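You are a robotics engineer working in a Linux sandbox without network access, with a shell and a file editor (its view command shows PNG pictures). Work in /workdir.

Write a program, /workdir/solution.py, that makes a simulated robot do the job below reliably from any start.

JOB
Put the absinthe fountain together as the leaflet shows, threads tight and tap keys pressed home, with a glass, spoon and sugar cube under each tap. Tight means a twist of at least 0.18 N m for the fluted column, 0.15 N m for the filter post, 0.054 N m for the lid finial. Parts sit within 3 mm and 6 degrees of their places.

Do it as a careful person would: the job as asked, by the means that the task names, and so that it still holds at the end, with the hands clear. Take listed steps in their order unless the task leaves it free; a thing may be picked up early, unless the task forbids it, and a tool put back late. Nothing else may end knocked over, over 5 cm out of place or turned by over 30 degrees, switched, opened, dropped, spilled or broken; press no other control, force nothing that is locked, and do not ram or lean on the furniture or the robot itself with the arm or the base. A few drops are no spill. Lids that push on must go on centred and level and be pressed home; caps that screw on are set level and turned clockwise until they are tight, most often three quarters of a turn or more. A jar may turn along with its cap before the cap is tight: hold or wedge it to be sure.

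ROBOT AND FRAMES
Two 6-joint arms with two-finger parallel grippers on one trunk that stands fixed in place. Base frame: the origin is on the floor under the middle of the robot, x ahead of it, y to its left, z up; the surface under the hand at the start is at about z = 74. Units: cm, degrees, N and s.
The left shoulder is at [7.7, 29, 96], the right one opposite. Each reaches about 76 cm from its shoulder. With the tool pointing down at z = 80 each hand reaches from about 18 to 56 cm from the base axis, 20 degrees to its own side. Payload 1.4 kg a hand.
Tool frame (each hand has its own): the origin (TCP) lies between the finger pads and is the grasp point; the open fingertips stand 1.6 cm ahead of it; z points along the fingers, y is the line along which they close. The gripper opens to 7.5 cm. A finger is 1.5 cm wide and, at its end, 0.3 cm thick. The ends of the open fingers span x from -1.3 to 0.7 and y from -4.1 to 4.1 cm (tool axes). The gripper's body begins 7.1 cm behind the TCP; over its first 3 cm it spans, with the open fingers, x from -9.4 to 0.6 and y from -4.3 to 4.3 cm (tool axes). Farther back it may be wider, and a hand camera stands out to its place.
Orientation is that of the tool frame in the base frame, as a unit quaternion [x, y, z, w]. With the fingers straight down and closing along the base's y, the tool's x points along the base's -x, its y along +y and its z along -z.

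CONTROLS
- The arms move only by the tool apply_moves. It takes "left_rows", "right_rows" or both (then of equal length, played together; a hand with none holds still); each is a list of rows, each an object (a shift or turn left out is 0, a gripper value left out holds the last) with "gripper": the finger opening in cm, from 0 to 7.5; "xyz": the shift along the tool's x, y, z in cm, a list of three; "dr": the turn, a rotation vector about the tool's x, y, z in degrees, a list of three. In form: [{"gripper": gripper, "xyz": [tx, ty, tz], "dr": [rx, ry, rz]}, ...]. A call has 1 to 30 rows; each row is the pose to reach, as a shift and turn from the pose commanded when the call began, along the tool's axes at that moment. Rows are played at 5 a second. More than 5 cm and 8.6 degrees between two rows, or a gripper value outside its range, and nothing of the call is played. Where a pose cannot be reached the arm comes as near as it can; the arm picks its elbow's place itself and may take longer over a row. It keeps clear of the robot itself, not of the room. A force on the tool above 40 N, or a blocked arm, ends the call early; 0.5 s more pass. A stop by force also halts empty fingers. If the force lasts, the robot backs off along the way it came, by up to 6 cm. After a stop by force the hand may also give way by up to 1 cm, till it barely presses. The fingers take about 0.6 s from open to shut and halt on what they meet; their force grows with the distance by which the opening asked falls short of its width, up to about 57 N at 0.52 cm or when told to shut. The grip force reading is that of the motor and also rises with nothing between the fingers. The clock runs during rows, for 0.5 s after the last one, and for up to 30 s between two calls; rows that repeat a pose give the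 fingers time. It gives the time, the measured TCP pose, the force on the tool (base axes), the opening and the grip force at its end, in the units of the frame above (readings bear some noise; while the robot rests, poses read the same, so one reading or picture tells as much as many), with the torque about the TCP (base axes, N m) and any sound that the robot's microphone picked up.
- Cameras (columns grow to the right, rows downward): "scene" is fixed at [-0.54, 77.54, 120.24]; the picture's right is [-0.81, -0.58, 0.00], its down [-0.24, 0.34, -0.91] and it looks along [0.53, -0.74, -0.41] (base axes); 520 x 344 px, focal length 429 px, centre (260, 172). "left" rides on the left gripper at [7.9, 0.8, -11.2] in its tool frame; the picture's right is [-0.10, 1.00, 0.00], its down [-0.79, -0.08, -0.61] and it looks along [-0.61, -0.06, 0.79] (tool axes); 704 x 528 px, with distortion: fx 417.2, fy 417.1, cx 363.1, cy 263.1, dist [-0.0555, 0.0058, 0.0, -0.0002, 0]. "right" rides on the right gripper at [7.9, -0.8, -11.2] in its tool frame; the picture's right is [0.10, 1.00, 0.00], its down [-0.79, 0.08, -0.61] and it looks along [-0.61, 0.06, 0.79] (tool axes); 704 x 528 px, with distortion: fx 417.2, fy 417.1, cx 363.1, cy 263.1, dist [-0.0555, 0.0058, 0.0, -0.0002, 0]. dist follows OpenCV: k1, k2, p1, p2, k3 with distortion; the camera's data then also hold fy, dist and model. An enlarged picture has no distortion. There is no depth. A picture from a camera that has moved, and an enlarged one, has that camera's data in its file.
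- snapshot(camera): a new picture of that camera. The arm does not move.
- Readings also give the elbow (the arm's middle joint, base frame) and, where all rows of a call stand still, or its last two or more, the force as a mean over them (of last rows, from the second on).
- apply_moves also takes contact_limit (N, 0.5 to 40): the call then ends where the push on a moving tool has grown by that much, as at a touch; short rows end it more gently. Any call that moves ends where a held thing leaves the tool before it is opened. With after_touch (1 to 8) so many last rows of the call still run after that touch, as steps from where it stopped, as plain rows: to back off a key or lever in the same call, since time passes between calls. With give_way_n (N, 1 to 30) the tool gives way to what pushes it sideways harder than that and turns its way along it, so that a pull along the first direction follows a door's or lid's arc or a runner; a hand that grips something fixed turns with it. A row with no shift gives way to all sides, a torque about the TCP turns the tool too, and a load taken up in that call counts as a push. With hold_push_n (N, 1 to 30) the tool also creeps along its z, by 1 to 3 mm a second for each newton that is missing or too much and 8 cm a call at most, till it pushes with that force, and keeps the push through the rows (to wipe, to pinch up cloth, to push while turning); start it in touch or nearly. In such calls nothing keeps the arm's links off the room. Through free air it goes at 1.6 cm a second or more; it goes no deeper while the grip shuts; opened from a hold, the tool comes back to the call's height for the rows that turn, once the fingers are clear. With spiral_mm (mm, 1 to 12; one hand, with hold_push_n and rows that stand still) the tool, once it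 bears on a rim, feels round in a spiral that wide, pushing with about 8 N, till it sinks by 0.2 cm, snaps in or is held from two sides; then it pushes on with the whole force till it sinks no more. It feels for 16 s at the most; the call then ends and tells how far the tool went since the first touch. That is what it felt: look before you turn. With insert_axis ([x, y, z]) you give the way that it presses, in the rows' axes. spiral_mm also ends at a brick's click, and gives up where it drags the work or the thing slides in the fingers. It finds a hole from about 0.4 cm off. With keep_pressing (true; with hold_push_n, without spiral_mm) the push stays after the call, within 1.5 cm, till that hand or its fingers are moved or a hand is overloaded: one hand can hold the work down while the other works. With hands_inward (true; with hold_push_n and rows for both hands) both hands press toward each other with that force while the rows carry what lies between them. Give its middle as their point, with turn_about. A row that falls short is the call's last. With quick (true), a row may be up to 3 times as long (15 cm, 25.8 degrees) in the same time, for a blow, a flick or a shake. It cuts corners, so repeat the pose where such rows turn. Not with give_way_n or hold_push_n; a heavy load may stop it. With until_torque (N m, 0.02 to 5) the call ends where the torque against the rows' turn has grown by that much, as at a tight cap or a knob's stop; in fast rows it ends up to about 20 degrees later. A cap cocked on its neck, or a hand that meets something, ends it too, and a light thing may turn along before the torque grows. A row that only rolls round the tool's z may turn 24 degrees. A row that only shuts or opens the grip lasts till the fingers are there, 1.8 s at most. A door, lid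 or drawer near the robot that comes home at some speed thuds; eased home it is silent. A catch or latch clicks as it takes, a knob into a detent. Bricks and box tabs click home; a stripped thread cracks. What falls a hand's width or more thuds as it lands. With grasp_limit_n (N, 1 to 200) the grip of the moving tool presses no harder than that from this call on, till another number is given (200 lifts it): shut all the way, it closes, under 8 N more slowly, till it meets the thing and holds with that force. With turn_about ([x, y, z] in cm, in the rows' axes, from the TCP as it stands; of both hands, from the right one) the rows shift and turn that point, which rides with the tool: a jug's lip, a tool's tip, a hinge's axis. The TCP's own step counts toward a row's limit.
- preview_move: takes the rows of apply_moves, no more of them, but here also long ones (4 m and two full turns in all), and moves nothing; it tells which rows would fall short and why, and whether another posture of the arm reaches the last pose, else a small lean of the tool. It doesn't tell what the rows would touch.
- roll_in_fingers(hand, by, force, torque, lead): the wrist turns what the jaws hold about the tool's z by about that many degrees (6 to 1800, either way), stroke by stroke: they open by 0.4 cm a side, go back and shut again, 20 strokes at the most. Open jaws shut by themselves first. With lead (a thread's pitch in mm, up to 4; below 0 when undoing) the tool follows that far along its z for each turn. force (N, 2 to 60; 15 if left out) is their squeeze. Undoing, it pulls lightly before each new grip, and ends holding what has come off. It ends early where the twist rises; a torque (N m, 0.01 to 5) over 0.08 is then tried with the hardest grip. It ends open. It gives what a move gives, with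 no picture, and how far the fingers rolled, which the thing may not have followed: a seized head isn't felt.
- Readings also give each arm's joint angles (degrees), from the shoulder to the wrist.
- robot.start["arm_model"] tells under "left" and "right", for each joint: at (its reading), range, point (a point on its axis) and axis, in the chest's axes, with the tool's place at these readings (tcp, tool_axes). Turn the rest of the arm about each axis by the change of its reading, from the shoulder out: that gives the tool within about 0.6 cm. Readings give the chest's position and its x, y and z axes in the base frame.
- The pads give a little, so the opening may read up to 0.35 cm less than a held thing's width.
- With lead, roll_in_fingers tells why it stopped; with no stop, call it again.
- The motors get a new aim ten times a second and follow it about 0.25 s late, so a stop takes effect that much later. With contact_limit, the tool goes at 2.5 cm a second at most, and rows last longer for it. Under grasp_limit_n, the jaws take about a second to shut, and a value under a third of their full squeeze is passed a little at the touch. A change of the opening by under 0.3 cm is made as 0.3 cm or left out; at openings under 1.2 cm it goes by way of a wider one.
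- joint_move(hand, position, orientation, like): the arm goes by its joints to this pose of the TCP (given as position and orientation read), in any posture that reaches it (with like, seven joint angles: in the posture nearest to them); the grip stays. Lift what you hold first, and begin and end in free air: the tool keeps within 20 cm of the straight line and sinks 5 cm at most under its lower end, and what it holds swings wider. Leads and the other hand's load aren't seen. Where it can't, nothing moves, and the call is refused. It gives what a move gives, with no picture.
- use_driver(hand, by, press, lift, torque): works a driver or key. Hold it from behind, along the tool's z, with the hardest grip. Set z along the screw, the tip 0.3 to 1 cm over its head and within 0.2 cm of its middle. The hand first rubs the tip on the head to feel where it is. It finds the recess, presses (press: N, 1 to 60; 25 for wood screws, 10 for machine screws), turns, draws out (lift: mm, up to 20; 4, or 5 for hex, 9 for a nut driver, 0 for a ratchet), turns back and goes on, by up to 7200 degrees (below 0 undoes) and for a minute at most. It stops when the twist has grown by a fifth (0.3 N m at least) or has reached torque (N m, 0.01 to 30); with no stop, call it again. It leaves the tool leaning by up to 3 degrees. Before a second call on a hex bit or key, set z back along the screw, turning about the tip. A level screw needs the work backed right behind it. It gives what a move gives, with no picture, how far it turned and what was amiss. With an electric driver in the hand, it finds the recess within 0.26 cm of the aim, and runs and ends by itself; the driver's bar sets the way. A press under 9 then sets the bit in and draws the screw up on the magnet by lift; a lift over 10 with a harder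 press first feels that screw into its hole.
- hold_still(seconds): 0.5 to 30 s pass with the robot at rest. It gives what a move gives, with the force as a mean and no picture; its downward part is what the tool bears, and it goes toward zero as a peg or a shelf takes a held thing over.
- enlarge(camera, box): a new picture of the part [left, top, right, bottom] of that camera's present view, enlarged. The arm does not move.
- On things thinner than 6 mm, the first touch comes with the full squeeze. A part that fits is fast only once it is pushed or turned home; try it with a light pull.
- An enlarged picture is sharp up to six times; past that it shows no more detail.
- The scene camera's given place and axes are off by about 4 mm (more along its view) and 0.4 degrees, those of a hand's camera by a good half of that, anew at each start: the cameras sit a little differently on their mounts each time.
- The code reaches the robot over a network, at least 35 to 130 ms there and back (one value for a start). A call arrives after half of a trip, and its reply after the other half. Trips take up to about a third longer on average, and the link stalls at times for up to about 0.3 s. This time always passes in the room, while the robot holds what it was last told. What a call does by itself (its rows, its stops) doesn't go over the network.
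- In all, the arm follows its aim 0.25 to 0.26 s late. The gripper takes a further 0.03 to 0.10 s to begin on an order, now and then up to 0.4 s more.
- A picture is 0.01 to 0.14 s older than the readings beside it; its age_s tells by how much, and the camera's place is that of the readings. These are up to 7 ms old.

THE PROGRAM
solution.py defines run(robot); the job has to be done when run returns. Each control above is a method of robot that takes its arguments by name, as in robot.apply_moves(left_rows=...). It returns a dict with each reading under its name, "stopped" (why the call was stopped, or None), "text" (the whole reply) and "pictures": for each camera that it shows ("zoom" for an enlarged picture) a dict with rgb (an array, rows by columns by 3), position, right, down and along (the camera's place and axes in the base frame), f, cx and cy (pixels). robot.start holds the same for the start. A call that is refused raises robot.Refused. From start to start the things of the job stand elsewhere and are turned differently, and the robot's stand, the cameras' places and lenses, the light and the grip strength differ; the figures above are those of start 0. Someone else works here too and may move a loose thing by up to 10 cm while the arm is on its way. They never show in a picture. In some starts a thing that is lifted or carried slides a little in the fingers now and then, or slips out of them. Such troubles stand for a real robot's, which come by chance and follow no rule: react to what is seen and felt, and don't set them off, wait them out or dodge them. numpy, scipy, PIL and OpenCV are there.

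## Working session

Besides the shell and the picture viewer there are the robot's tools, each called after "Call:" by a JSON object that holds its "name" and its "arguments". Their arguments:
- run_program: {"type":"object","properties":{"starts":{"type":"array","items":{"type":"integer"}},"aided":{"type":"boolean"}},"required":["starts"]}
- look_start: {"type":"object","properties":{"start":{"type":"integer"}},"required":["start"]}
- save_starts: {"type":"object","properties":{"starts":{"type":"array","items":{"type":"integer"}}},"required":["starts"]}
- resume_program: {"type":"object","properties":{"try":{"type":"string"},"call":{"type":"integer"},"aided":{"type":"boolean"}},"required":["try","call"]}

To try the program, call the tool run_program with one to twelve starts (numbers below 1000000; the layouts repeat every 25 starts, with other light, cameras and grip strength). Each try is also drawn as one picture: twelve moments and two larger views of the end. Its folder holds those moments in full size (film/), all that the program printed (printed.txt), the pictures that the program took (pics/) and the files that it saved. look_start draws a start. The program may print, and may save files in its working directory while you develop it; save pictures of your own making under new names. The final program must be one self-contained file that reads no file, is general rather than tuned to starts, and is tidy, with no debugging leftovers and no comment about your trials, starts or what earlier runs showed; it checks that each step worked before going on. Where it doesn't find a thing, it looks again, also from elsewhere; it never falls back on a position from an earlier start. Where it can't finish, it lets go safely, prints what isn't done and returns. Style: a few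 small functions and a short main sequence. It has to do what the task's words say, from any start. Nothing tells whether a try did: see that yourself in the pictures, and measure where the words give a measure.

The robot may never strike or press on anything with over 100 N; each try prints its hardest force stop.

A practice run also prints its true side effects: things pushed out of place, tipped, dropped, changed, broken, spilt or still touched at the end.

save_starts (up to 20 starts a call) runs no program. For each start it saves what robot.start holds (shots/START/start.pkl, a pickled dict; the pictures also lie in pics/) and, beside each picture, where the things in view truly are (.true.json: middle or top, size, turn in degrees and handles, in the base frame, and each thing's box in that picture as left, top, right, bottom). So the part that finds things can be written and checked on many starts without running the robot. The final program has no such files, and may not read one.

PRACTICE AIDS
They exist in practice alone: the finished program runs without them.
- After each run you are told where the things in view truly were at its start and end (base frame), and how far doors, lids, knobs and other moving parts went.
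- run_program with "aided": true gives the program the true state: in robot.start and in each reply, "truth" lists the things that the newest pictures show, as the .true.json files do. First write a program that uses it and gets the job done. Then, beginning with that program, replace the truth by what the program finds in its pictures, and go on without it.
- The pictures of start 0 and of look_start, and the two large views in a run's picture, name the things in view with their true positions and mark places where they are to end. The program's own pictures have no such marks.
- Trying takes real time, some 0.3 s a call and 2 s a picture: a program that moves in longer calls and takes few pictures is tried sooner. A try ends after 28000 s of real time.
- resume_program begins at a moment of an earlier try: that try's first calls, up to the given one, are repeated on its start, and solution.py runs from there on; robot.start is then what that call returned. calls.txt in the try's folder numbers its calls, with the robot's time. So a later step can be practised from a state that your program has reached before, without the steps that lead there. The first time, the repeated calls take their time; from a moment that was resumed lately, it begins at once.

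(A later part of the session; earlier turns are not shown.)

```bash
cd /workdir && cat src/k_plan.py src/r_job.py
```

```text
# ---------------------------------------------------------------- choosing grips

class Hold:
    """One way to hold a part: a tool pose in its axes, with the fingertips `depth` beyond that pose's origin.

    It serves for `use`: "fit" (up to the part's place), "move" (about the table) or "grab" (the same, but it
    may shift the part). The tool leaves it backward or `upward`. It may set the part down leaning by up to `tip`.
    """

    def __init__(self, T, cost, depth, width, squeeze, spare=2.0, upward=False, tip=0, use="fit"):
        self.pose = T @ pose((0.45 * depth - 0.22, 0, depth - 1.6))
        self.cost, self.width, self.squeeze, self.opening = cost, width, squeeze, min(WIDE, width + spare)
        self.upward, self.tip, self.use = upward, tip, use

    def fits(self, opening):
        """Whether fingers that have shut to that opening hold the part."""
        return abs(opening - self.width) < (1.6 if self.use == "grab" else 0.45) and opening > 0.2

    def away(self, T, distance=3.5):
        """The tool's pose T, drawn back from the part."""
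        return rise(distance) @ T if self.upward else rise(0.15 * distance) @ T @ rise(-distance)


PITCHES = (-60, -52, -44, -35, -25, -18, -10, 0, 8, 14, 18, 22, 26, 30, 33, 36, 38, 40, 42, 44, 46, 48, 51, 55, 60, 66, 74, 84,
           96, 108, 118)


def holds(point, pitches, *details, yaws=(0,), leans=(0,), roll=0, cost=0, **more):
    """Holds of a part at one point; pitches gives the least, the best and the greatest, leans turn round its x."""
    low, best, high = pitches
    return [Hold(pose(point, (aside, 0, 0)) @ aimed((0, 0, 0), yaw, pitch, roll),
                 cost + abs(pitch - best) / 50 + abs(wrap(yaw, 90)) / 80 + abs(aside) / 15, *details, **more)
            for pitch in PITCHES if low <= pitch <= high for yaw in yaws for aside in leans]


def grabs(height):
    """Holds of any small part from any side, in the axes of the table under it."""
    return [Hold(aimed(height * UP, yaw, pitch), 3 - pitch / 50, 0.5, 2.4, 8, use="grab")
            for pitch in PITCHES[15:25] for yaw in range(0, 360, 15)]


HOLDS = {
    "foot": holds((0, 0, 2.05), (33, 55, 84), 0.6, 2.6, 25),
    "column": holds((0, 0, 10.5), (0, 44, 60), 0.9, 2.8, 30) + holds((0, 0, 13.5), (14, 44, 66), 0.8, 0.76, 40, cost=4),
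    "knop": holds((0, 0, 1.15), (36, 55, 84), 0.6, 3.2, 15),
    "crosspiece": holds((0, 0, 2.4), (33, 55, 84), 0.7, 3.4, 40, 1.6, yaws=(0, 18, -18, 33, -33))
    + holds((3.4, 0, 2.2), (60, 74, 96), 0.7, 0.7, 50, 1.3, yaws=[180], leans=(20, -20, 38, -38), use="move"),
    "gasket": holds((0, 0, 0.5), (36, 51, 84), 0.3, 3.6, 6),
    "bowl": holds((0, 4.3, 8.4), (14, 36, 51), 1.0, 0.5, 25, 1.8, True, yaws=(0, 180)),
    "post": holds((0, 0, 7.2), (44, 51, 66), 0.5, 2.6, 30, 1.2, True) + holds((0, 0, 7.7), (36, 46, 46), 0.35, 2.6, 30, 1.0, True, cost=1)
    + holds((0, 0, 6.9), (-60, 22, 26), 0.6, 2.6, 30, 1.3, use="move")
    + holds((0, 0, 6.9), (0, 0, 51), 0.6, 2.6, 30, 1.3, roll=180, use="move"),
    "lid": holds((0, 0, 3.1), (30, 42, 74), 0.6, 1.8, 35, tip=6),
    "finial": holds((0, 0, 0.7), (-25, 14, 40), 0.6, 2.2, 20, 1.6) + grabs(1.2),
    "key": holds((0, 0, 2.25), (-25, 0, 18), 0.35, 2.3, 30, 1.6, yaws=[90]) + grabs(1.05),
    "saucer": holds((0, 0, 1.6), (33, 40, 74), 0.6, 5.8, 15, 1.4, tip=4),
    "glass": holds((0, 0, 7.5), (14, 22, 40), 1.2, 5.9, 12),
    "spoon": holds((8.2, 0, 0.1), (36, 51, 66), 0.7, 1.2, 20, yaws=[180])
    + holds((9, 0, 0.1), (60, 60, 84), 0.7, 1.3, 20, upward=True, yaws=[180], leans=(0, 12, -12, 22, -22), cost=0.4)
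    + holds((8.2, 0, 0.1), (74, 96, 118), 0.7, 1.2, 20, 1.3, leans=(0, 12, -12, 24, -24, 34, -34), use="move"),
    "sugar": holds((-0.2, 0, 1.3), (33, 38, 74), 0.35, 1.6, 6, 1.6, tip=10) + grabs(1.2),
}
# The turns about their axes that leave things the same; the others are round.
PERIODS = {"crosspiece": 180, "key": 180, "sugar": 90, "spoon": 360}
# The tilts at which parts may be put down on the table, if not just upright.
RESTS = {"post": (0, 91), "column": (0, 90), "finial": (103,), "key": (104,)}
Move = collections.namedtuple("Move", "merit thing arm hold grip place pose")


class Place:
    """A pose for a part in the axes of a base (None: the table); entry is the height at which the two first meet."""

    def __init__(self, base, seat, entry=0.0):
        self.base, self.seat, self.entry = base, seat, entry

    @property
    def pose(self):
        return self.seat if self.base is None else self.base.pose @ self.seat


def over_table(T, opening):
    """Tool poses, raised a little where the fingertips would meet the table."""
    tips = np.array([(x, y * opening / 2, 1.6, 1) for x in (0.75, -0.3) for y in (1, -1)])
    out = T.copy()
    out[..., 2, 3] += np.clip(TABLE + 0.1 - (T[..., 2, :] @ tips.T).min(-1), 0, 0.3)
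    return out


def best_pose(space, hold, poses, costs, opening, lift):
    """At which of some tool poses it is best to be, to draw back and to lift, as (merit, index); None if at none."""
    poses = over_table(poses, opening)
    q = space.arm.postures(np.array([poses, hold.away(poses), rise(lift) @ poses]))
    slack, best = space.arm.slack(q).min(0), None
    bounds = 0.7 * np.log((2 + np.clip(slack, 0, 23)) / 25) - 0.004 * abs(q[0, :, 4] - 90) - costs
    for i in sorted(np.flatnonzero(slack > 1), key=lambda i: -bounds[i]):
        room = 1.2
        for posture, width in zip(q[:, i], (opening, opening, hold.width)):
            if room > 0.2 and (best is None or bounds[i] + np.log(room / 1.2) > best[0]):
                room = min(room, space.room(posture, [width]))
        if room > 0.2 and (best is None or bounds[i] + np.log(room / 1.2) > best[0]):
            best = bounds[i] + np.log(room / 1.2), i
    return best


def leaning(shape, hold, angle):
    """A held part, leaning by that angle with the tool and with its lowest point as low as before."""
    T = pose(turn=hold.pose[:3, 1] * angle)
    return rise(-apply(T, shape.cloud)[:, 2].min()) @ T if angle else T


def ground(shape, T):
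    """The table under the middle of a thing at T, turned as the thing is."""
    return pose((*apply(T, shape.middle)[:2], TABLE), (0, 0, heading(T[:3, 2 if lean(T) > 30 else 0])))


def whim(thing):
    """Some chance in the choices for a thing, so that what went wrong isn't tried the same way again."""
    return RNG.normal(0, 0.2 * min(thing.mishaps, 3))


def ways(spaces, thing, T, choices, lift=2.0, last=False):
    """For each (arm, hold) that can have a thing at about T: the merit, and the thing's pose in T's axes."""
    out, spins = {}, np.array([spin(turn) for turn in range(0, 360, PERIODS.get(thing.kind, 8))])
    for arm, hold in choices:
        if thing.kind == "post" and hold.use == "fit" and lean(T) > 30:
            continue  # too short a grip to lift it level
        turns = (inv(T) @ ground(thing.shape, T))[None] if hold.use == "grab" else spins
        tips = [0, -0.5, -1] if last and hold.tip else [0]
        poses = np.concatenate([turns @ leaning(thing.shape, hold, tip * hold.tip) for tip in tips])
        best = best_pose(spaces[arm], hold, T @ poses @ hold.pose, (hold.cost - np.repeat(tips, len(turns))) / 2,
                         hold.width + 0.9 if last else hold.opening, lift)
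        if best:
            out[arm, hold] = best[0] + whim(thing), poses[best[1]]
    return out


def free_places(world, thing):
    """Places where a thing can be put down for a while: on the table, not behind the plinth; a spoon on a glass."""
    others = np.concatenate([apply(t.pose, t.shape.cloud) for t in world.things if t is not thing])
    tree, spots, places = cKDTree(others[:, :2]), table_grid(AREA, 2, 0).reshape(-1, 3), []
    if thing.kind == "spoon":
        glasses = [t for t in world.things if t.kind == "glass" and t not in [u.parent for u in world.things if u is not thing]]
        places = [Place(glass, thing.place.seat @ spin(turn)) for glass in glasses for turn in range(0, 360, 15)]
        return [p for p in places if np.linalg.norm(others - apply(p.pose, (9, 0, 0)), axis=1).min() > 4]
    beside, before, _ = apply(inv(world.plinth.pose), spots).T
    spots = spots[(world.top.gap(spots) < 0) & (before > 4 - abs(beside)) & (np.linalg.norm(spots - thing.position, axis=1) > 5)]
    reach = np.min([abs(np.linalg.norm((spots - arm.origin[:3, 3])[:, :2], axis=1) - 42) for arm in world.arms], 0)
    worth = np.minimum(tree.query(spots[:, :2])[0], 6) - 0.15 * reach - 0.05 * abs(spots[:, 1])
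    for _ in range(14 if thing.kind in RESTS else 24):
        spot = spots[np.argmax(worth)]
        worth[np.linalg.norm(spots - spot, axis=1) < 6] = -99
        places += [Place(None, pose(spot, (0, 0, yaw)) @ rest_pose(thing.kind, tilt)) for tilt in RESTS.get(thing.kind, [0])
                   for yaw in range(0, 360 if tilt else PERIODS.get(thing.kind, 1), 30)]
    return [p for p in places if tree.query(apply(p.seat, thing.shape.cloud[::5])[:, :2])[0].min() > 2]


def lift_of(thing):
    """How far a thing has to be lifted to be free."""
    return thing.place.entry + 0.6 if thing.parent is thing.place.base else 2.2 if thing.kind in ("column", "gasket") else 1.3


def spaces_for(world, touching, ignoring=()):
    return {arm: Space(arm, touching=touching, postures=(), ignoring=ignoring) for arm in world.arms}


def plan_move(world, thing, direct=True, ignoring=()):
    """The first move on a thing's best way to its place, with up to two stops (or at least one) for a new grip."""
    goal, spaces = thing.place, spaces_for(world, [thing], ignoring)
    choices = list(itertools.product(world.arms, HOLDS[thing.kind]))
    start = ways(spaces_for(world, [thing, thing.parent], ignoring), thing, thing.pose, choices, lift_of(thing))
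    end = ways(spaces_for(world, [thing, goal.base], ignoring), thing, goal.pose,
               [key for key in choices if key[1].use == "fit"], goal.entry + 0.5, True)
    onward, moves = {key: (value, goal, X) for key, (value, X) in end.items()}, []
    for count in range(3):
        moves += [Move(start[key][0] + value, thing, *key, start[key][1] @ key[1].pose, place, X @ inv(start[key][1]))
                  for key, (value, place, X) in onward.items() if key in start and (direct or count)]
        if count == 2 or not start or any(move.merit > (-3, -8)[count] for move in moves):
            return max(moves, key=lambda move: move.merit, default=None)
        later = dict(sorted(onward.items(), key=lambda x: -x[1][0])[:24])
        worth = {stop: max((value + later[key][0] - 1.5 for key, (value, _) in ways(spaces, thing, stop.pose, later).items()),
                           default=-99) for stop in free_places(world, thing)}
        wanted, onward = sorted(start, key=lambda key: -start[key][0])[:24], {}
        wanted += [key for key in choices if key[1].use != "grab" and key not in wanted and count == 0]
        for stop in [stop for stop in sorted(worth, key=worth.get, reverse=True)[:24] if worth[stop] > -99]:
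            for key, (value, X) in ways(spaces, thing, stop.pose, wanted).items():
                if key not in onward or value + worth[stop] > onward[key][0]:
                    onward[key] = value + worth[stop], stop, X


def next_move(world, thing, direct=True):
    """The next move of a thing toward its place or, if another part is on it or in the way, of that part."""
    for load in world.things:
        if load.parent is thing:
            return next_move(world, load, False)
    move, others = plan_move(world, thing, direct), [t for t in world.loose if t is not thing]
    if move is None or move.merit < -7:
        free = plan_move(world, thing, direct, others)
        if free and others and (move is None or free.merit > move.merit + 2):
            tools = [thing.pose @ free.grip, free.place.pose @ free.pose @ free.grip]
            tree = cKDTree(np.concatenate([apply(X, shape.cloud) for T in tools for near in (T, free.hold.away(T))
                                           for shape, X in free.arm.bodywork(free.arm.solve(near))]))
            move = plan_move(world, min(others, key=lambda t: tree.query(points_of(t))[0].min()), False) or move
    if move is None:
        raise Failed(f"found no way to move the {thing.kind}")
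    return move


def shut_off(world, thing):
    """Whether the parts that come before a thing will make it hard to reach."""
    earlier = world.loose[:world.loose.index(thing)]
    was = [(t.parent, t.local) for t in earlier]
    for t in earlier:
        t.parent, t.local = t.place.base, t.place.seat
    spaces = spaces_for(world, [thing], [t for t in world.loose if t not in earlier + [thing]])
    found = ways(spaces, thing, thing.pose, itertools.product(world.arms, HOLDS[thing.kind]))
    for t, (parent, local) in zip(earlier, was):
        t.parent, t.local = parent, local
    return bool(earlier) and all(value + hold.cost / 2 < -1.2 for (_, hold), (value, _) in found.items())


def watch(world, worker, point, tools):
    """Takes the other arm out of the way of some tool poses, to where it sees a point from aside of the first."""
    arm, postures = worker.other, [q for q in map(worker.solve, tools) if q is not None]
    space, ahead = Space(arm, postures=postures), unit(point - (tools[0] @ worker.camera.local)[:3, 3])
    solids = [(t.shape, t.pose) for t in world.things if t.kind == "leaflet"] + worker.bodywork(postures[0])

    def worth(T):
        q = arm.solve(T)
        if q is None or space.room(q) < 4:
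            return 0
        seen, ray = sight(arm.camera, T @ arm.camera.local, point, solids)
        return seen * (0.1 + norm(np.cross(ray, ahead))) * (0.6 + 0.4 * norm(ray[:2]))

    rated = sorted(((worth(T), T) for T in lookouts(arm, point, (12, 25, 40), (26, 34, 42))), key=lambda x: -x[0])
    if rated and worth(arm.tool.pose) > 0.85 * rated[0][0]:
        return
    for attempt, T in enumerate([T for value, T in rated[:1] + rated[:40:5] if value > 0.3]):
        with contextlib.suppress(Failed):
            return arm.travel(T, 0)
        with contextlib.suppress(Failed):
            world.park(arm if attempt else worker)
    world.park(arm)


# ---------------------------------------------------------------- the job

# The leaflet's steps: the part, what it goes on, its height on that, and how far above that the two first meet.
LEAFLET = [("foot", "plinth", 1.6, 3.4), ("column", "plinth", 3.8, 1.2), ("knop", "column", 10.8, 6.8),
           ("crosspiece", "column", 12.4, 5.2), ("gasket", "column", 15.4, 2.2), ("bowl", "column", 15.9, 1.7),
           ("post", "column", 16.3, 1.3), ("lid", "bowl", 8.4, 0.6), ("finial", "lid", 3.4, 1.0),
           ("key", "crosspiece", 1.8, 1.2), ("saucer", "plinth", 1.1, 0.5), ("glass", "saucer", 0.3, 1.1),
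           ("spoon", "glass", 10.5, 0.0), ("sugar", "spoon", 0.2, 0.0)]
SETTING = ("saucer", "glass", "spoon", "sugar")
TAP = 10
# Spoons lie across the plinth. The crosspiece is set ahead by the little that tightening the post drags it.
YAWS = {"spoon": 90, "crosspiece": 1.2}


def find_things(world):
    """Finds all the things, and makes sure of the parts that were not clear."""
    world.wake()
    with world.aloft():
        take_stock(world, world.survey())
        for thing in world.things[1:]:
            if thing.kind in HOLDS and thing.doubtful and not is_there(world, thing):
                find_again(world, thing)


def assign_places(world):
    """Gives each part its place, and lists the parts in the leaflet's order; of a pair, the left one comes first."""
    def all_of(kind):
        return sorted((t for t in world.things if t.kind == kind), key=lambda t: -t.position[1])

    world.loose = []
    for kind, base, height, entry in LEAFLET:
        parts, bases = all_of(kind), all_of(base)
        offsets = (TAP, -TAP) if len(parts) > len(bases) else (0, 0)
        for part, base, offset in zip(parts, bases * 2, offsets):
            part.place = Place(base, pose((offset, 0, height), (0, 0, YAWS.get(kind, 0))), entry)
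            world.loose.append(part)
    world.parts = list(world.loose)


def in_place(part, share):
    """Whether a part is at its place, within a share of the 3 mm and 6 degrees allowed. What a pin guides gets more room."""
    T = inv(part.place.pose) @ part.pose
    yaw = wrap(heading(T[:3, 0]), PERIODS[part.kind]) if part.kind in PERIODS else 0
    aside, above = norm(T[:2, 3]) / (1 if part.kind in SETTING else 2.5), T[2, 3] - 1.5 * CATCH.get(part.kind, 0)
    return part.parent is part.place.base and max(aside / 0.3, above / 0.4, np.hypot(lean(T), yaw) / 6) < share


def centre(world, place):
    """Shifts a place halfway from its base's middle to the spot under the tap, so that small errors don't add up."""
    T = inv(world.plinth.pose) @ place.base.pose
    x, _, z = apply(T, place.seat[2, 3] * UP)
    place.seat[:2, 3] = np.clip(apply(inv(T), (np.copysign(TAP, x), 0, z))[:2] / 2, -0.12, 0.12)


def fetch(world, part):
    """One move toward having a part at a place from which it can be taken later."""
    move = next_move(world, part, False)
    carry(world, move)
    return move.thing is part


def mount(world, part):
    """One step toward having a part at its place and fastened. Gives whether it is so."""
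    if not in_place(part, min(0.55 + 0.05 * part.steps, 0.9)):
        if part.kind in SETTING[1:]:
            centre(world, part.place)
        carry(world, next_move(world, part))
        return False
    if part.kind in THREADS:
        screw(world, part)
    if part.kind == "key":
        press_home(world, part)
    return True


def free_hands(world):
    """Puts down what the hands hold, and takes them clear."""
    for arm in world.arms:
        if arm.held:
            put_aside(world, arm)
        elif arm.hold:
            draw_back(arm, arm.hold.opening)


def recover(world, mishap):
    """Makes good a step that went wrong, and what goes wrong in doing so."""
    lost = []
    for _ in range(4):
        print("Trouble:", mishap)
        thing = getattr(mishap, "thing", None)
        if thing:
            lost += [thing] * (thing not in lost)
            for arm in world.arms:
                if arm.held is thing:
                    arm.held = None
                    thing.put(None, ground(thing.shape, thing.pose), LOOSE)
        try:
            free_hands(world)
            while lost:
                with world.aloft():
                    find_again(world, lost[0])
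                lost.pop(0)
            return
        except Failed as another:
            mishap = another
    raise mishap


def attempt(world, step, part):
    """Takes one step for a part, and makes good what goes wrong. Gives what the step tells."""
    part.steps += 1
    if part.steps > 16:
        raise Failed(f"gave up on the {part.kind}")
    try:
        return step(world, part)
    except Failed as mishap:
        part.mishaps += 1
        recover(world, mishap)


def clear_ways(world):
    """Moves the parts that the rising fountain would shut off."""
    for part in world.parts:
        while shut_off(world, part) and not attempt(world, fetch, part):
            pass


def assemble(world):
    """Mounts the parts in order. Those of the table setting that are seen to have shifted are set again."""
    while world.loose:
        if attempt(world, mount, world.loose[0]):
            del world.loose[0]
        world.loose = [part for part in world.parts if part in world.loose or part.kind in SETTING and not in_place(part, 0.95)]


def run(robot):
    world = World(robot)
    try:
        find_things(world)
        assign_places(world)
        clear_ways(world)
        assemble(world)
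    except (Failed, robot.Refused) as reason:
        print("Stopped:", reason)
    for arm in world.arms:
        with contextlib.suppress(Failed):
            free_hands(world)
            world.park(arm)
    print("Not done: " + ", ".join(part.kind for part in world.loose) if world.loose else "The fountain is ready.")
```

```bash
cd /workdir && cat src/m_hands.py; cat tools/dev.py; cat tools/sim.py
```

```text
# ---------------------------------------------------------------- picking and placing

# How far above their seats the threads and tapers catch.
CATCH = {"column": 0.5, "post": 0.6, "finial": 0.4, "key": 0.5}


def unsettle(base):
    """Allows for the shift of a base that lies loose, after work on it."""
    if base.kind in ("crosspiece", "lid", "saucer", "glass", "spoon"):
        base.loosen([0.2, 0.2, 1.5, 0.08, 0.08, 0.02] if base.kind != "crosspiece" else [0.1, 0.1, 1.5, 0, 0, 0])


def inspect(world, cameras, thing):
    """Measures a thing and what it stands on; gives how well it fitted."""
    return world.look(cameras, [t for t in (thing.parent, thing) if t in world.things], points_of(thing))[thing]


def confirm(world, arm, thing):
    """Measures a thing from both hands, and makes sure that it is there."""
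    if inspect(world, [arm.camera, arm.other.camera], thing) < SEEN:
        raise Lost(thing, f"the {thing.kind} is not where it should be")


def reach_for(world, arm, thing, hold, grip):
    """Puts the open fingers round a thing. The tool follows what is seen of its place and heading."""
    planned, under = thing.pose @ grip, ground(thing.shape, thing.pose)

    def target():
        T = ground(thing.shape, thing.pose) @ inv(under) @ planned
        return over_table(moved(T, apply(thing.pose, grip[:3, 3])), hold.opening)

    arm.travel(hold.away(planned), hold.opening)
    if thing.parent is None:
        thing.loosen([0, 0, 2, 0.15, 0.15, 0])
    confirm(world, arm, thing)
    arm.hold = hold
    arm.settle(hold.away(target(), 2), near=0.2, tries=3)
    inspect(world, [arm.camera], thing)
    arm.settle(target(), near=0.12, tries=3)


def draw_back(arm, opening):
    """Opens the fingers, and takes them away from what they are round."""
    hold, arm.hold, arm.held = arm.hold, None, None
    arm.follow([arm.tool.angles])
    arm.grip(opening)
    arm.glide(hold.away(arm.tool.pose), 0.7)


def pick(world, move):
    """Takes a thing and lifts it."""
    thing, arm, hold, lift = move.thing, move.arm, move.hold, lift_of(move.thing)
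    reach_for(world, arm, thing, hold, move.grip)
    with contextlib.suppress(Lost):  # the thing may swing round as the fingers shut
        arm.grip(0, hold.squeeze)
    arm.grip(0, rows=1)
    if not hold.fits(arm.opening):
        raise Lost(thing, f"missed the {thing.kind}")
    thing.hand_over(arm.tool)
    thing.loosen([1.5, 1.5, 2, 0.08, 0.15, 0.08])
    arm.held, arm.move = thing, move
    arm.glide(rise(lift) @ arm.tool.pose, 0.5)
    if hold.use != "grab":
        inspect(world, [arm.camera], thing)


def align(world, arm, place, seat, height, near):
    """Brings the held thing to that height over its seat."""
    thing, cameras = arm.held, [arm.camera, arm.other.camera, world.scene]
    for _ in range(5):
        spot, radius = apply(place.pose, place.entry * UP), np.clip(thing.shape.cloud[:, 1].max(), 1.6, 5)
        scores = world.look(cameras, [place.base, thing], np.r_[spot + circle(radius, 2.2, n=12), spot + circle(radius, -1.5, n=12)])
        if scores[place.base] < 0.25 and world.scene in cameras and place.base.kind in ("plinth", *SETTING):
            confirm(world, arm, place.base)
        if scores[thing] < SEEN + 0.05 * (not thing.shape.clear):
            thing.loosen([6, 6, 6, 0.4, 0.1, 0.4])
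            continue
        above, cameras = place.pose @ rise(height) @ seat, cameras[:2]
        miss = apply(inv(above), thing.position)
        if norm(miss[:2]) < near and abs(miss[2]) < 0.2 and norm(turn_of(inv(above) @ thing.pose)) < 1.2:
            return
        arm.settle(above @ inv(thing.local), thing.local[:3, 3], near * 0.7)


def height_over(place, seat, thing):
    return (inv(place.pose) @ thing.pose)[2, 3] - seat[2, 3]


def lower(arm, place, seat, height, push=0, step=0.25):
    """Lowers the held thing to that height over its seat; gives the height that it got to."""
    arm.slide(place.pose @ rise(height) @ seat @ inv(arm.held.local), step, push)
    return height_over(place, seat, arm.held)


def feel_round(arm, place, seat, radius):
    """Slides the held thing in a spiral over what it rests on, pressing lightly."""
    t = np.linspace(0, 1, 29)[1:]
    height, turns = height_over(place, seat, arm.held) - 0.3, 6 * np.pi * t ** 0.8
    path = [arm.solve(place.pose @ pose((r * np.cos(a), r * np.sin(a), height)) @ seat @ inv(arm.held.local))
            for r, a in zip(radius * np.minimum(0.3 + t, 5 - 5 * t), turns)]
    arm.follow([q for q in path if q is not None])


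def insert(world, arm, place, seat):
    """Threads the held thing onto its place, or sets it on it; seat is its pose in the place's axes."""
    thing, entry = arm.held, place.entry
    stop = CATCH.get(thing.kind, 0)
    first, inside = max(entry - 0.7, stop - 0.15), max(entry - 0.35, stop + 0.2)
    arm.travel(place.pose @ rise(entry + 0.5) @ seat @ inv(thing.local))
    thing.loosen([2, 2, 2, 0.15, 0.1, 0.15])
    unsettle(place.base)
    for _ in range(4):
        align(world, arm, place, seat, entry + 0.35, 0.07)
        for radius in (0.3, 0.55, None):
            if lower(arm, place, seat, first) < inside or entry == 0:
                if any(lower(arm, place, seat, stop, push, 0.4) < stop + 0.2 for push in ((0.7, 2, 4) if entry else [0])):
                    return
            if radius:
                feel_round(arm, place, seat, radius)
        arm.glide(place.pose @ rise(entry + 0.4) @ seat @ inv(thing.local), 0.4)
        thing.loosen([1, 1, 1, 0.08, 0.06, 0.08])
    raise Failed(f"the {thing.kind} does not go in")


def set_down(arm, T):
    """Sets the held thing down on the table, at that pose."""
    goal = T @ inv(arm.held.local)
    arm.travel(rise(2) @ goal)
    arm.settle(rise(0.5) @ goal, near=0.15, tries=3)
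    arm.slide(rise(-0.15) @ goal, 0.2)


def deliver(world, arm, place, seat):
    """Puts the held thing at a place, lets go of it and sees where it has come to rest."""
    thing, hold, base = arm.held, arm.hold, place.base
    if base is None:
        set_down(arm, place.pose @ seat)
        thing.put(None, place.seat, spread_of(place.seat) * (1, 1, 1, 0.5, 0.5, 1))
    else:
        insert(world, arm, place, seat)
        thing.put(base, place.seat @ rise(CATCH.get(thing.kind, 0)), [1.2, 1.2, 3, 0.15, 0.15, 0.15])
        unsettle(base)
    draw_back(arm, min(WIDE, arm.opening + 0.9))
    if hold.use == "grab":
        raise Lost(thing, f"the {thing.kind} may have rolled")
    confirm(world, arm, thing)


def carry(world, move):
    """Makes one planned move."""
    thing, arm, place = move.thing, move.arm, move.place
    goal = place.pose @ move.pose @ move.grip
    tools = [rise(place.entry) @ goal, goal, thing.pose @ move.grip]
    watch(world, arm, apply(place.pose, place.entry * UP), tools + [move.hold.away(T) for T in tools])
    pick(world, move)
    deliver(world, arm, place, move.pose)


def put_aside(world, arm):
    """Puts the held thing down at the best free place that its grip allows."""
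    thing, hold = arm.held, arm.hold
    spaces = spaces_for(world, [thing])
    options = [(value, place, X) for place in free_places(world, thing)
               for value, X in ways(spaces, thing, place.pose, [(arm, hold)]).values()]
    if not options:
        raise Failed(f"found no room for the {thing.kind}")
    _, place, X = max(options, key=lambda option: option[0])
    world.park(arm.other)
    deliver(world, arm, place, X @ hold.pose @ inv(arm.move.grip))


# ---------------------------------------------------------------- screwing and pressing

# Each thread's pitch, the twist at which to stop, the squeeze that bears it, and the push on the part.
# The push on the finial keeps the lid from turning with it.
THREADS = {"column": (0.125, 0.3, 52, 1), "post": (0.125, 0.18, 36, 1), "finial": (0.1, 0.09, 35, 10)}


def plan_strokes(world, thing):
    """The arm, the hold and the widest free arc of headings (clockwise) for turning a part on its thread."""
    spaces, turns, plans = spaces_for(world, [thing, thing.place.base]), np.arange(360, -360, -6), []
    spins = np.array([spin(turn) for turn in turns[:60]])
    for arm, hold in itertools.product(world.arms, [h for h in HOLDS[thing.kind] if h.use == "fit" and h.width > 2]):
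        poses = thing.place.pose @ spins @ hold.pose
        q = arm.postures(np.array([poses, rise(1.2) @ poses, hold.away(rise(1) @ poses)]))
        free = [slack > 4 and spaces[arm].room(posture, [hold.width + 0.8]) > 0.3
                for posture, slack in zip(q[0], arm.slack(q[:2]).min(0))]
        for ok, run in itertools.groupby(range(120), lambda i: free[i % 60]):
            run = list(run)
            cut = max(0, len(run) - 23) // 2
            arc = turns[run[cut:len(run) - cut]]
            if ok and len(arc) > 3 and arm.slack(q[2, run[len(run) // 2] % 60]) > 2:
                plans.append((np.log(len(arc)) + 0.02 * cut - hold.cost / 2 + whim(thing), arm, hold, arc))
    if not plans:
        raise Failed(f"can't reach the {thing.kind} to turn it")
    return max(plans, key=lambda plan: plan[0])[1:]


def arc_path(arm, thing, arc):
    path = [arm.solve(thing.pose @ spin(turn) @ arm.hold.pose) for turn in arc]
    if any(q is None for q in path):
        raise Failed(f"can't reach the {thing.kind} to turn it")
    return path


def stroke(arm, thing, arc, pitch, torque, squeeze, push):
    """Turns a part through an arc, or till it resists, and comes back with open fingers. Gives whether it resisted."""
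    path, end, resists = arc_path(arm, thing, arc), len(arc) - 1, False
    arm.follow(path[:1], push, 0, True, grasp_limit_n=squeeze)
    if not arm.hold.fits(arm.opening):
        raise Failed(f"missed the {thing.kind}")
    try:
        arm.follow(path[1:] + path[-1:] * 2, [push] * end + [0, 0], until_torque=torque)
    except Resisted:
        end, resists = np.argmin(np.linalg.norm(path - arm.tool.angles, axis=1)), True
    arm.follow(path[end::-1] + path[:1], 0, arm.hold.width + 0.8, True)
    arm.trim(path[0])
    gap = height_over(thing.place, np.eye(4), thing)
    thing.local = rise(-np.clip(gap, 0, pitch * (arc[0] - arc[end]) / 360)) @ thing.local
    return resists


def screw(world, thing):
    """Turns a part till it has gone all the way down and twice resists with more than the twist that makes it tight."""
    (pitch, torque, squeeze, push), place = THREADS[thing.kind], thing.place
    arm, hold, arc = plan_strokes(world, thing)
    tools = [thing.pose @ spin(turn) @ hold.pose for turn in np.roll(np.linspace(arc[0], arc[-1], 5), 3)]
    watch(world, arm, thing.position, tools + [hold.away(T) for T in tools])
    reach_for(world, arm, thing, hold, spin(arc[len(arc) // 2]) @ hold.pose)
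    arm.follow(arc_path(arm, thing, arc[len(arc) // 2::-1]), 0, hold.width + 0.8, True)
    gap = height_over(place, np.eye(4), thing)
    for _ in range(int(2.5 * CATCH[thing.kind] / pitch) + 3):
        resists = any(stroke(arm, thing, arc, pitch, torque, squeeze, push) for _ in range(1 + 299 // (arc[0] - arc[-1])))
        thing.put(place.base, rise(height_over(place, np.eye(4), thing)) @ place.seat, [0.3, 0.3, 0, 0.03, 0.03, 0.1])
        unsettle(place.base)
        inspect(world, [arm.other.camera, arm.camera], thing)
        before, gap = gap, height_over(place, np.eye(4), thing)
        if resists and gap < 0.25 and stroke(arm, thing, arc[:6], pitch, torque, squeeze, push):
            arm.follow(arc_path(arm, thing, arc[:len(arc) // 2 + 1]))
            return draw_back(arm, arm.opening)
        if before - gap < 0.4 * pitch:
            squeeze, push = min(1.15 * squeeze, 60), min(1.15 * push, 16)
    raise Failed(f"the {thing.kind} does not come tight")


# A key goes home when it is squeezed together with the spout under it.
PINCHES = [Hold(aimed(0.9 * UP, yaw, 0, roll), 0, 0.7, 4.7, 36, 2.4) for yaw in range(0, 180, 10) for roll in (90, -90)]


def press_home(world, key):
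    """Presses a key into its tap, till it snaps in or the fingers tell that it is all the way down."""
    options = ways(spaces_for(world, [key, key.parent]), key, key.pose, itertools.product(world.arms, PINCHES), 0)
    if not options:
        raise Failed("can't reach the key to press it")
    (arm, hold), (_, X) = max(options.items(), key=lambda option: option[1][0])
    tool = key.pose @ X @ hold.pose
    watch(world, arm, key.position, [tool, hold.away(tool)])
    reach_for(world, arm, key, hold, rise(-0.2) @ X @ hold.pose)
    if not any("snap" in arm.grip(0, squeeze, rows=6)["text"] or 4.3 < arm.opening < 4.6 for squeeze in (hold.squeeze, 60)):
        raise Failed("the key does not go home")
    draw_back(arm, hold.opening)
    key.put(key.parent, key.place.seat, [0.3, 0.3, 3, 0.03, 0.03, 0.15])
    confirm(world, arm, key)
exec(open('/workdir/tools/lib.py').read())
import traceback, io
DEV=dict(calls=0,pics=0,log=None,t0=time.time(),rt=0,truth=None,save=True,last=None,names=[])
def log(*a):
    if DEV['log'] is None: DEV['log']=open('log.txt','w')
    print('[%d]'%DEV['calls'],*a,file=DEV['log'],flush=True)
class Rec:
    def __init__(s,robot): s.r=robot; s.start=robot.start; s.Refused=robot.Refused
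    def __getattr__(s,n):
        def f(**k):
            t=time.time()
            try: r=getattr(s.r,n)(**k)
            finally: DEV['calls']+=1; DEV['rt']+=time.time()-t
            if 'truth' in r: DEV['truth']=r['truth']['things'] if isinstance(r['truth'],dict) else r['truth']
            if n in('snapshot','enlarge'):
                DEV['pics']+=1
            else:
                DEV['last']=r
                for line in r['text'].splitlines():
                    if any(w in line.lower() for w in('sound','heard','click','thud','crack','stopp','out of reach','leant')): log('TEXT',line)
            return r
        return f
class Pick(pickle.Pickler):
    def persistent_id(s,o):
        if isinstance(o,Shape): return ([k for k,v in SHAPES.items() if v is o]+['none'])[0]
        if isinstance(o,Rec): return 'robot'
class Unp(pickle.Unpickler):
    def persistent_load(s,k): return s.robot if k=='robot' else SHAPES.get(k)
    def find_class(s,m,n): return globals()[n] if n in ('World','Arm','Body','Joints','Filter','Picture','Place','Hold','Hull','Move') else super().find_class(m,n)
def checkpoint(w,name):
    import types
    m=sys.modules.setdefault(World.__module__,types.ModuleType(World.__module__))
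    for c in(World,Arm,Body,Joints,Filter,Picture,Place,Hold,Hull,Move): setattr(m,c.__name__,c)
    key=tuple(round(float(v),2) for a in('left','right') for v in DEV['last'][a+'_position'])
    with open('ck_%s_%d.pkl'%(name,DEV['calls']),'wb') as f: pickle.dump((key,DEV['calls'],DEV['last']['time_s']),f); Pick(f).dump(w)
    log('CHECKPOINT',name)
def patch(w):
    w.wary=False
    for a in w.arms: a.state=(a.tool.read,a.opening)
    for t in w.things: t.steps=getattr(t,'steps',0)
    if not hasattr(w,'parts'):
        for t in w.things: t.mishaps=0
        for a in w.arms: a.hold=None
        w.parts=[t for k,*_ in LEAFLET for t in sorted(w.things,key=lambda t:(t in w.loose,w.loose.index(t) if t in w.loose else 0)) if t.kind==k]
    return w
def resume(robot):
    key=np.array([v for a in('left','right') for v in robot.start.get(a+'_position',[0]*3)])
    for p in sorted(glob.glob('/workdir/runs/*/ck_*.pkl'),reverse=True):
        with open(p,'rb') as f:
            k,n,t=pickle.load(f)
            if abs(key-k).max()<.05:
                u=Unp(f); u.robot=robot; w=patch(u.load()); DEV['calls']=n; DEV['last']=robot.start; print('resumed',p[14:]); return w
    raise SystemExit('no checkpoint')
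def mark(w,name):
    r=w.robot.hold_still(seconds=.5)
    for a in w.arms: a.sense(r)
    checkpoint(w,name)
_measure=World.measure
def measure(w,picture,thing,*a,**k):
    before=inv(picture.camera.pose)@thing.pose
    fit=_measure(w,picture,thing,*a,**k)
    if not hasattr(picture,'free') and DEV['save']:
        if not hasattr(picture,'im'): picture.im=bgr(picture); picture.n=DEV['calls']; picture.fits=[]
        bl=w.blockers(picture.camera,thing)
        px=visible_edges(picture,thing.shape,fit.pose,bl)[0]
        for u in px: cv2.circle(picture.im,tuple((u*16).astype(int)),22,(0,255,0) if fit.used else (0,0,255),-1,cv2.LINE_AA,4)
        os.makedirs('ov',exist_ok=True); cv2.imwrite('ov/%04d.jpg'%picture.n,picture.im)
        d=apply(fit.pose,thing.shape.middle)-apply(before,thing.shape.middle)
        log('  see',picture.camera.kind,thing.kind,'%.2f n=%d'%(fit.score,fit.count),'shift',d,'turn %.1f'%norm(fit.twist[:3]))
        picture.fits.append((thing.kind,fit.pose,fit.score,[(t.kind,inv(picture.camera.pose)@t.pose) for t in w.things if t is not thing],[T for s,T in bl[-11:]]))
        with open('ov/%04d.pkl'%picture.n,'wb') as f: pickle.dump(dict(f=picture.f,centre=picture.centre,warp=picture.warp,cam=picture.camera.kind,pose=picture.camera.pose,fits=picture.fits,jpg=cv2.imencode('.jpg',picture.rgb,[1,95])[1]),f)
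    return fit
World.measure=measure
def traced(name,show=lambda *a,**k:''):
    owner,attr=(globals()[name.split('.')[0]],name.split('.')[1]) if '.' in name else (None,name)
    f=getattr(owner,attr) if owner else globals()[attr]
    def g(*a,**k):
        try: r=f(*a,**k)
        except Failed as e: log(attr,'FAILED',e); raise
        log(attr,show(r,*a,**k)); return r
    setattr(owner,attr,g) if owner else globals().__setitem__(attr,g)
def miss(arm,goal): return 'miss %s %.1fdeg'%(arm.tool.pose[:3,3]-goal[:3,3],norm(turn_of(inv(goal)@arm.tool.pose)))
traced('Arm.slide',lambda r,arm,goal,*a,**k:'%s %s %s F%s'%(arm.name,miss(arm,goal),a,np.array(r[arm.name+'_ft_force'])))
traced('Arm.travel',lambda r,arm,goal,*a,**k:'%s to %s %s'%(arm.name,goal[:3,3],miss(arm,goal)))
traced('Arm.grip',lambda r,arm,*a,**k:'%s %s -> %.2f %.1fN'%(arm.name,a,arm.opening,DEV['last'][arm.name+'_grasp_force']))
for _f in sorted(glob.glob('/workdir/tools/trace*.py')): exec(open(_f).read())
def begin(robot):
    robot=Rec(robot)
    if robot.start.get('time_s',1)>0: return resume(robot)
    w=World(robot); find_things(w)
    r=robot.hold_still(seconds=.5)
    for a in w.arms: a.sense(r)
    assign_places(w); log('stock',[(t.kind,np.round(t.position,1).tolist(),round(lean(t.pose))) for t in w.things])
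    checkpoint(w,'stock'); return w
def guard(f):
    def run(robot):
        try: f(begin(robot))
        except Failed as e: print('FAILED',e); log(traceback.format_exc())
        import resource
        print('calls',DEV['calls'],'pics',DEV['pics'],'real %.0f robot %.0f cpu %.0f mem %.0f'%(time.time()-DEV['t0'],DEV['rt'],time.process_time(),resource.getrusage(0).ru_maxrss/1e3))
    return run
def whole(w):
    if DEV['calls']<70 and not getattr(w,'fetched',0):
        clear_ways(w); log('FETCHED')
        w.fetched=1
    assemble(w)
    for arm in w.arms: w.park(arm)
    print('END',[t.kind for t in w.loose]); mark(w,'end')
def get(w,kind): return [t for t in w.things if t.kind==kind][0]
# offline whole job with ideal arms and eyes: sim.py LAYOUT..
exec(open('/workdir/tools/lib.py').read())
import traceback
OUT=[]; V=os.environ.get('V')
def say(*a):
    OUT.append(' '.join(map(str,a)))
    if V: print(*a,flush=True)
class Unp(pickle.Unpickler):
    def persistent_load(s,k): return None if k=='robot' else SHAPES.get(k)
    def find_class(s,m,n): return globals()[n] if n in ('World','Arm','Body','Joints','Filter','Picture','Place','Hold','Hull','Move') else super().find_class(m,n)
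def jump(arm,q,opening=None):
    for _ in range(2): arm.tool.sense(arm.tool.reading_for(q))
    if opening is not None: arm.opening=arm.hold.width if opening==0 and arm.hold else opening
    A,B=(np.concatenate([apply(T,s.cloud) for s,T in a.bodywork()]) for a in arm.world.arms); d=cKDTree(A).query(B,distance_upper_bound=3)[0].min()
    if d<1.5 and hasattr(arm.world,'tag'): say('ARMS %.1f'%d,arm.name,arm.world.tag,'/'.join(f.name for f in traceback.extract_stack()[-7:-2]),';')
    arm.state=(arm.tool.read,arm.opening); return {'text':'snap'}
Arm.follow=lambda arm,path,push=0,opening=None,*a,**k:jump(arm,path[-1],opening)
Arm.grip=lambda arm,opening,*a,**k:jump(arm,arm.tool.angles,opening)
Arm.trim=lambda *a:None
def look(w,cameras,things,focus):
    ok=any(len(w.shown(c,focus)[0])>.2*len(focus) for c in cameras)
    return dict.fromkeys(things,1.*ok)
World.look=look
def stroke(arm,thing,arc,*a):
    arc_path(arm,thing,arc); thing.local=thing.place.seat.copy(); return True
def find_again(w,thing):
    n=len(list(w.circle_round(thing,ground(thing.shape,thing.pose)[:3,3],5)))
    if n<5: say('views',n)
    if thing.parent is None: G=ground(thing.shape,thing.pose); thing.local=G@pose((*RNG.normal(0,.6,2),0),(0,0,RNG.normal(0,float(os.environ.get('YAW',20)))))@inv(G)@thing.local
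_carry=carry
def carry(w,p):
    tag='%s:%s%s'%(p.thing.kind[:4],p.arm.name[0],'G' if p.hold.use=='grab' else '%.0f'%np.degrees(np.arcsin(-p.hold.pose[2,2])))+('/%.0f'%p.merit)+('' if p.place is p.thing.place else '>')
    if V or p.merit<-2.5 or p.place is not p.thing.place: say(tag)
    w.tag=tag; _carry(w,p)
_recover=recover
def recover(w,m):
    if 'rolled' not in str(m): say('!!',getattr(w,'tag',''),m,'/'.join(f.name for f in traceback.extract_tb(m.__traceback__)[2:] if f.name!='carry'),';')
    _recover(w,m)
_print=print
def print(*a,**k):
    if a[0]!='Trouble:': _print(*a,**k)
def world_of(s):
    w=Unp(open(f'/workdir/tmp/world{s}.pkl','rb')).load(); w.wary=False
    if s==15: c=[t for t in w.things if t.kind=='column'][0]; r=[t for t in w.things if t.kind=='rack'][0]; c.local=r.pose@pose((-7.3,0,1.8))
    for a in w.arms: jump(a,a.solve(mirrored(a.side,*PARKED)),0)
    assign_places(w); return w
def go(s):
    global RNG; RNG=np.random.default_rng(int(os.environ.get('SEED',0))); OUT.clear(); t=time.time(); w=world_of(s)
    try: clear_ways(w); say('|'); assemble(w); [w.park(a) for a in w.arms]; res='OK'
    except Failed as e: res='FAILED %s'%e; pickle.dump([(t.kind,t.pose) for t in w.things],open(f'/workdir/tmp/fail{s}.pkl','wb'))
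    o=[k+('x%d'%n if n>1 else '') for k,n in((k,len(list(g))) for k,g in itertools.groupby(OUT))]
    print(s,res,'%.0fs'%(time.time()-t),' '.join(o)[:900],flush=True); return w
if __name__=='__main__':
    for s in map(int,sys.argv[1:]): go(s)
```

```bash
cd /workdir && cp -r src /tmp/src_c8a && cat tools/ed.py tools/trace.py tools/why.py tmp/y2.py
```

```text
def sub(f,a,b):
    f='/workdir/'+f; s=open(f).read(); assert s.count(a)==1,(f,a,s.count(a)); open(f,'w').write(s.replace(a,b))
def cut(f,a,b,new):
    f='/workdir/'+f; s=open(f).read(); i=s.index(a); j=s.index(b,i) if b else len(s); open(f,'w').write(s[:i]+new+s[j:])
traced('lower',lambda r,arm,place,seat,h,*a:'to %.2f %s got %.2f lateral %s'%(h,a,r,(inv(place.pose@seat)@arm.held.pose)[:2,3]))
traced('feel_round',lambda r,arm,place,seat,rad:'%.2f got %.2f lateral %s'%(rad,height_over(place,seat,arm.held),(inv(place.pose@seat)@arm.held.pose)[:2,3]))
traced('align',lambda r,w,arm,place,seat,h,near:'%s'%untwist(inv(place.pose@rise(h)@seat)@arm.held.pose))
def show(p): return 'NONE' if p is None else '%s %s %s pitch %.0f merit %.1f to %s'%(p.thing.kind,p.arm.name,p.hold.use,np.degrees(np.arcsin(-p.hold.pose[2,2])),p.merit,'goal' if p.place is p.thing.place else p.place.pose[:3,3])
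traced('next_move',lambda r,*a,**k:show(r))
traced('carry',lambda r,w,m:'%s off %s'%(m.thing.kind,untwist(inv(m.place.pose)@m.thing.pose)))
traced('plan_strokes',lambda r,w,t:'%s pitch %.0f arc %s'%(r[0].name,np.degrees(np.arcsin(-r[1].pose[2,2])),r[2][[0,-1]]))
traced('stroke',lambda r,arm,t,*a,**k:'Tz %d h %.3f'%(r,height_over(t.place,np.eye(4),t)))
traced('find_again',lambda r,w,t:'%s at %s lean %.0f'%(t.kind,t.position,lean(t.pose)))
traced('Space.detour',lambda r,sp,a,b,need,s:'need %s %s'%(need,r and len(r)))
_pick=pick
def pick(w,m):
    b=m.arm.bias.copy(); g=Arm.glide; st={}
    def glide(s,*a):
        st['b']=s.bias.copy(); g(s,*a)
    Arm.glide=glide
    try: _pick(w,m)
    finally: Arm.glide=g
    arm=m.arm; d=(arm.bias-st['b']); d=d+np.clip(d*7/3,-.21,.21); L=levers(arm.side,arm.tool.angles,apply(arm.held.local,arm.held.shape.middle))@UP/100/STIFFNESS
    log('weight',m.thing.kind,'%.2f'%(WEIGHTS.get(m.thing.kind,0)+(L*d/DEAD_BAND**2).sum()/(L*L/DEAD_BAND**2).sum()),'in hand off',untwist(m.grip@m.thing.local))
_recover=recover
def recover(w,mishap):
    log('MISHAP',mishap,''.join(traceback.format_tb(mishap.__traceback__)).count('File') and [f.name for f in traceback.extract_tb(mishap.__traceback__) if f.name!='g'])
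    _recover(w,mishap)
_mount=mount
def mount(w,part):
    r=_mount(w,part)
    if not r or part.kind in THREADS or part.kind=='key':
        if r: log('off',part.kind,untwist(inv(part.place.pose)@part.pose))
        was=w.loose; w.loose=was[1:] if r else was; mark(w,part.kind+'done'*bool(r)); w.loose=was
    return r
traced('is_there',lambda r,w,t:'%s %s %s'%(t.kind,r,t.position))
_TopView=TopView; _take_stock=take_stock; _seek=seek
def dump(name,obj):
    import types
    m=sys.modules.setdefault(World.__module__,types.ModuleType(World.__module__))
    for c in(World,Arm,Body,Joints,Filter,Picture,Place,Hold,Hull,Move): setattr(m,c.__name__,c)
    with open(name,'wb') as f: Pick(f).dump(obj)
def take_stock(w,pics):
    import fcntl,gc,ctypes
    if isinstance(w.robot,Rec): dump('first.pkl',(w,pics))
    with open('/tmp/stock%d.lock'%(os.getpid()%2),'w') as f:
        fcntl.flock(f,fcntl.LOCK_EX); _take_stock(w,pics); pics.clear(); gc.collect(); ctypes.CDLL('libc.so.6').malloc_trim(0)
def seek(w,view,kinds,allowed,lost=None):
    if lost and isinstance(w.robot,Rec): dump('again_%d.pkl'%DEV['calls'],(w,view.pictures,view.area,lost))
    for k,T,fit in _seek(w,view,kinds,allowed,lost):
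        if lost or fit<.36: log('seek',k,T[:3,3],'%.2f'%fit,len(view.pictures))
        yield k,T,fit
def log_truth():
    for t in DEV['truth'] or []: log('  TRUTH',t['name'],t['centre'],t['yaw'],t['tilt'],t['foot_top_z'])
_recover2=recover
def recover(w,mishap):
    log_truth(); _recover2(w,mishap)
def why(w,arm,q,opening,touching=()):
    fr=arm.shoulder.pose@links(arm.side,q); T=fr[-1]@HOME_TOOL; res=[]
    fing=np.concatenate([(FINGER_BALLS+(0,opening/2,0,0))*(1,s,1,1) for s in(1,-1)])
    G=dict(fing=(T,fing),palm=(T,PALM_BALLS),l2=(fr[2],LINK_BALLS[2]),l3=(fr[3],LINK_BALLS[3]))
    if arm.held: G['load']=(T,np.pad(apply(arm.held.local,arm.held.shape.cloud),((0,0),(0,1))))
    for n,(X,b) in G.items():
        P=apply(X,b[:,:3])
        for t in w.things:
            if t is arm.held or t in touching and n in('fing','load'): continue
            res.append(((cKDTree(apply(t.pose,t.shape.cloud)).query(P)[0]-b[:,3]).min(),n,t.kind))
        res.append(((cKDTree(np.concatenate([apply(a.shoulder.pose,MOUNT.cloud) for a in w.arms])).query(P)[0]-b[:,3]).min(),n,'mount'))
        res.append(((cKDTree(np.concatenate([apply(X,s.cloud) for s,X in arm.other.bodywork()])).query(P)[0]-b[:,3]).min(),n,'other'))
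        res+=[((SLAB.gap(P)+.5-b[:,3]).min(),n,'slab'),((TRUNK.gap(P)-b[:,3]).min(),n,'trunk')]
        if n not in('fing','load'): res.append(((P[:,2]-TABLE-b[:,3]).min(),n,'table'))
    res.append((SLAB.gap(apply(arm.origin@forward(arm.side,q-arm.tool.offsets),np.r_[fing,PALM_BALLS][:,:3])).min()-.7,'hand','guard'))
    return ' '.join('%s-%s %.1f'%(n,k,d) for d,n,k in sorted(res)[:3])
def explain(w,th,T,base=None,last=False,n=3):
    res=[]
    for arm in w.arms:
        sp=Space(arm,touching=[th,base or th.parent],postures=())
        for hold in HOLDS[th.kind]:
            if last and hold.use!='fit': continue
            for turn in range(0,360,PERIODS.get(th.kind,8)):
                op=hold.width+.9 if last else hold.opening; X=over_table((ground(th.shape,T) if hold.use=='grab' else T@spin(turn))@hold.pose,op)
                Xs=[X,hold.away(X),rise(th.place.entry+.5 if last else lift_of(th))@X]; q=arm.postures(np.array(Xs)); sl=arm.slack(q)
                if sl.min()>1: r=[sp.room(a,[o]) for a,o in zip(q,(op,op,hold.width))]; k=np.argmin(r); res.append((min(r),sl.min(),arm,Xs[k],q[k],hold,k,op))
                elif sl.min()>-12: k=sl.argmin(); res.append((-1+sl.min()/10,sl.min(),arm,Xs[k],q[k],hold,k,op))
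                if hold.use=='grab': break
    print(th.kind,T[:3,3],'head %.0f'%heading(ground(th.shape,T)[:3,0]))
    for r,sl,arm,X,q,hold,k,op in sorted(res,key=lambda x:-x[0])[:n]:
        print('   ',arm.name,hold.use,'k%d pitch %.0f head %.0f slack %.0f room %.2f'%(k,np.degrees(np.arcsin(-X[2,2])),heading(X[:,2]),sl,r),q.round(),why(w,arm,q,op,[th,base or th.parent]))
def draw(w,name,extra=()):
    ims=[]
    pts=[(apply(t.pose,t.shape.cloud),(90,90,90)) for t in w.things]+[(SLAB.surface(2),(200,200,200))]
    for a,col in zip(w.arms,((255,0,0),(0,0,255))): pts+=[(apply(T,s.cloud),col) for s,T in a.bodywork()]
    for a,q in extra: pts+=[(apply(T,s.cloud),(0,160,0)) for s,T in a.bodywork(q)]
    for f,size in((lambda p:np.c_[50-p[:,1],85-p[:,0]],(510,660)),(lambda p:np.c_[p[:,0],135-p[:,2]],(390,510))):
        im=np.full((*size,3),255,np.uint8)
        for P,col in pts:
            u=(f(P)*6).astype(int); u=u[(u>=0).all(1)&(u<size[::-1]).all(1)]; im[u[:,1],u[:,0]]=col
        ims.append(im)
    cv2.imwrite(name,hcat(ims))
__name__='x'; exec(open('/workdir/tools/sim.py').read()); exec(open('/workdir/tools/why.py').read())
_route=Space.route
def route(sp,goal,speed):
    try: return _route(sp,goal,speed)
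    except Failed as e:
        arm=sp.arm; w=arm.world; q=arm.solve(goal)
        if sys._getframe(2).f_code.co_name in('watch','park','circle_round'): raise
        print('ROUTE',e,arm.name,w.tag,'goal',goal[:3,3],q)
        for n,T,p,o in(('start',arm.tool.pose,arm.tool.angles,sp.openings[0]),('end',goal,q,sp.openings[-1])):
            print(' ',n,why(w,arm,p,o),[(round(c),round(float(r),1)) for c,_,r in sp.exits(T,p,4,o)])
        draw(w,'tmp/y%s.png'%sys.argv[1],[(arm,q)]); raise SystemExit
Space.route=route
go(int(sys.argv[1]))
```

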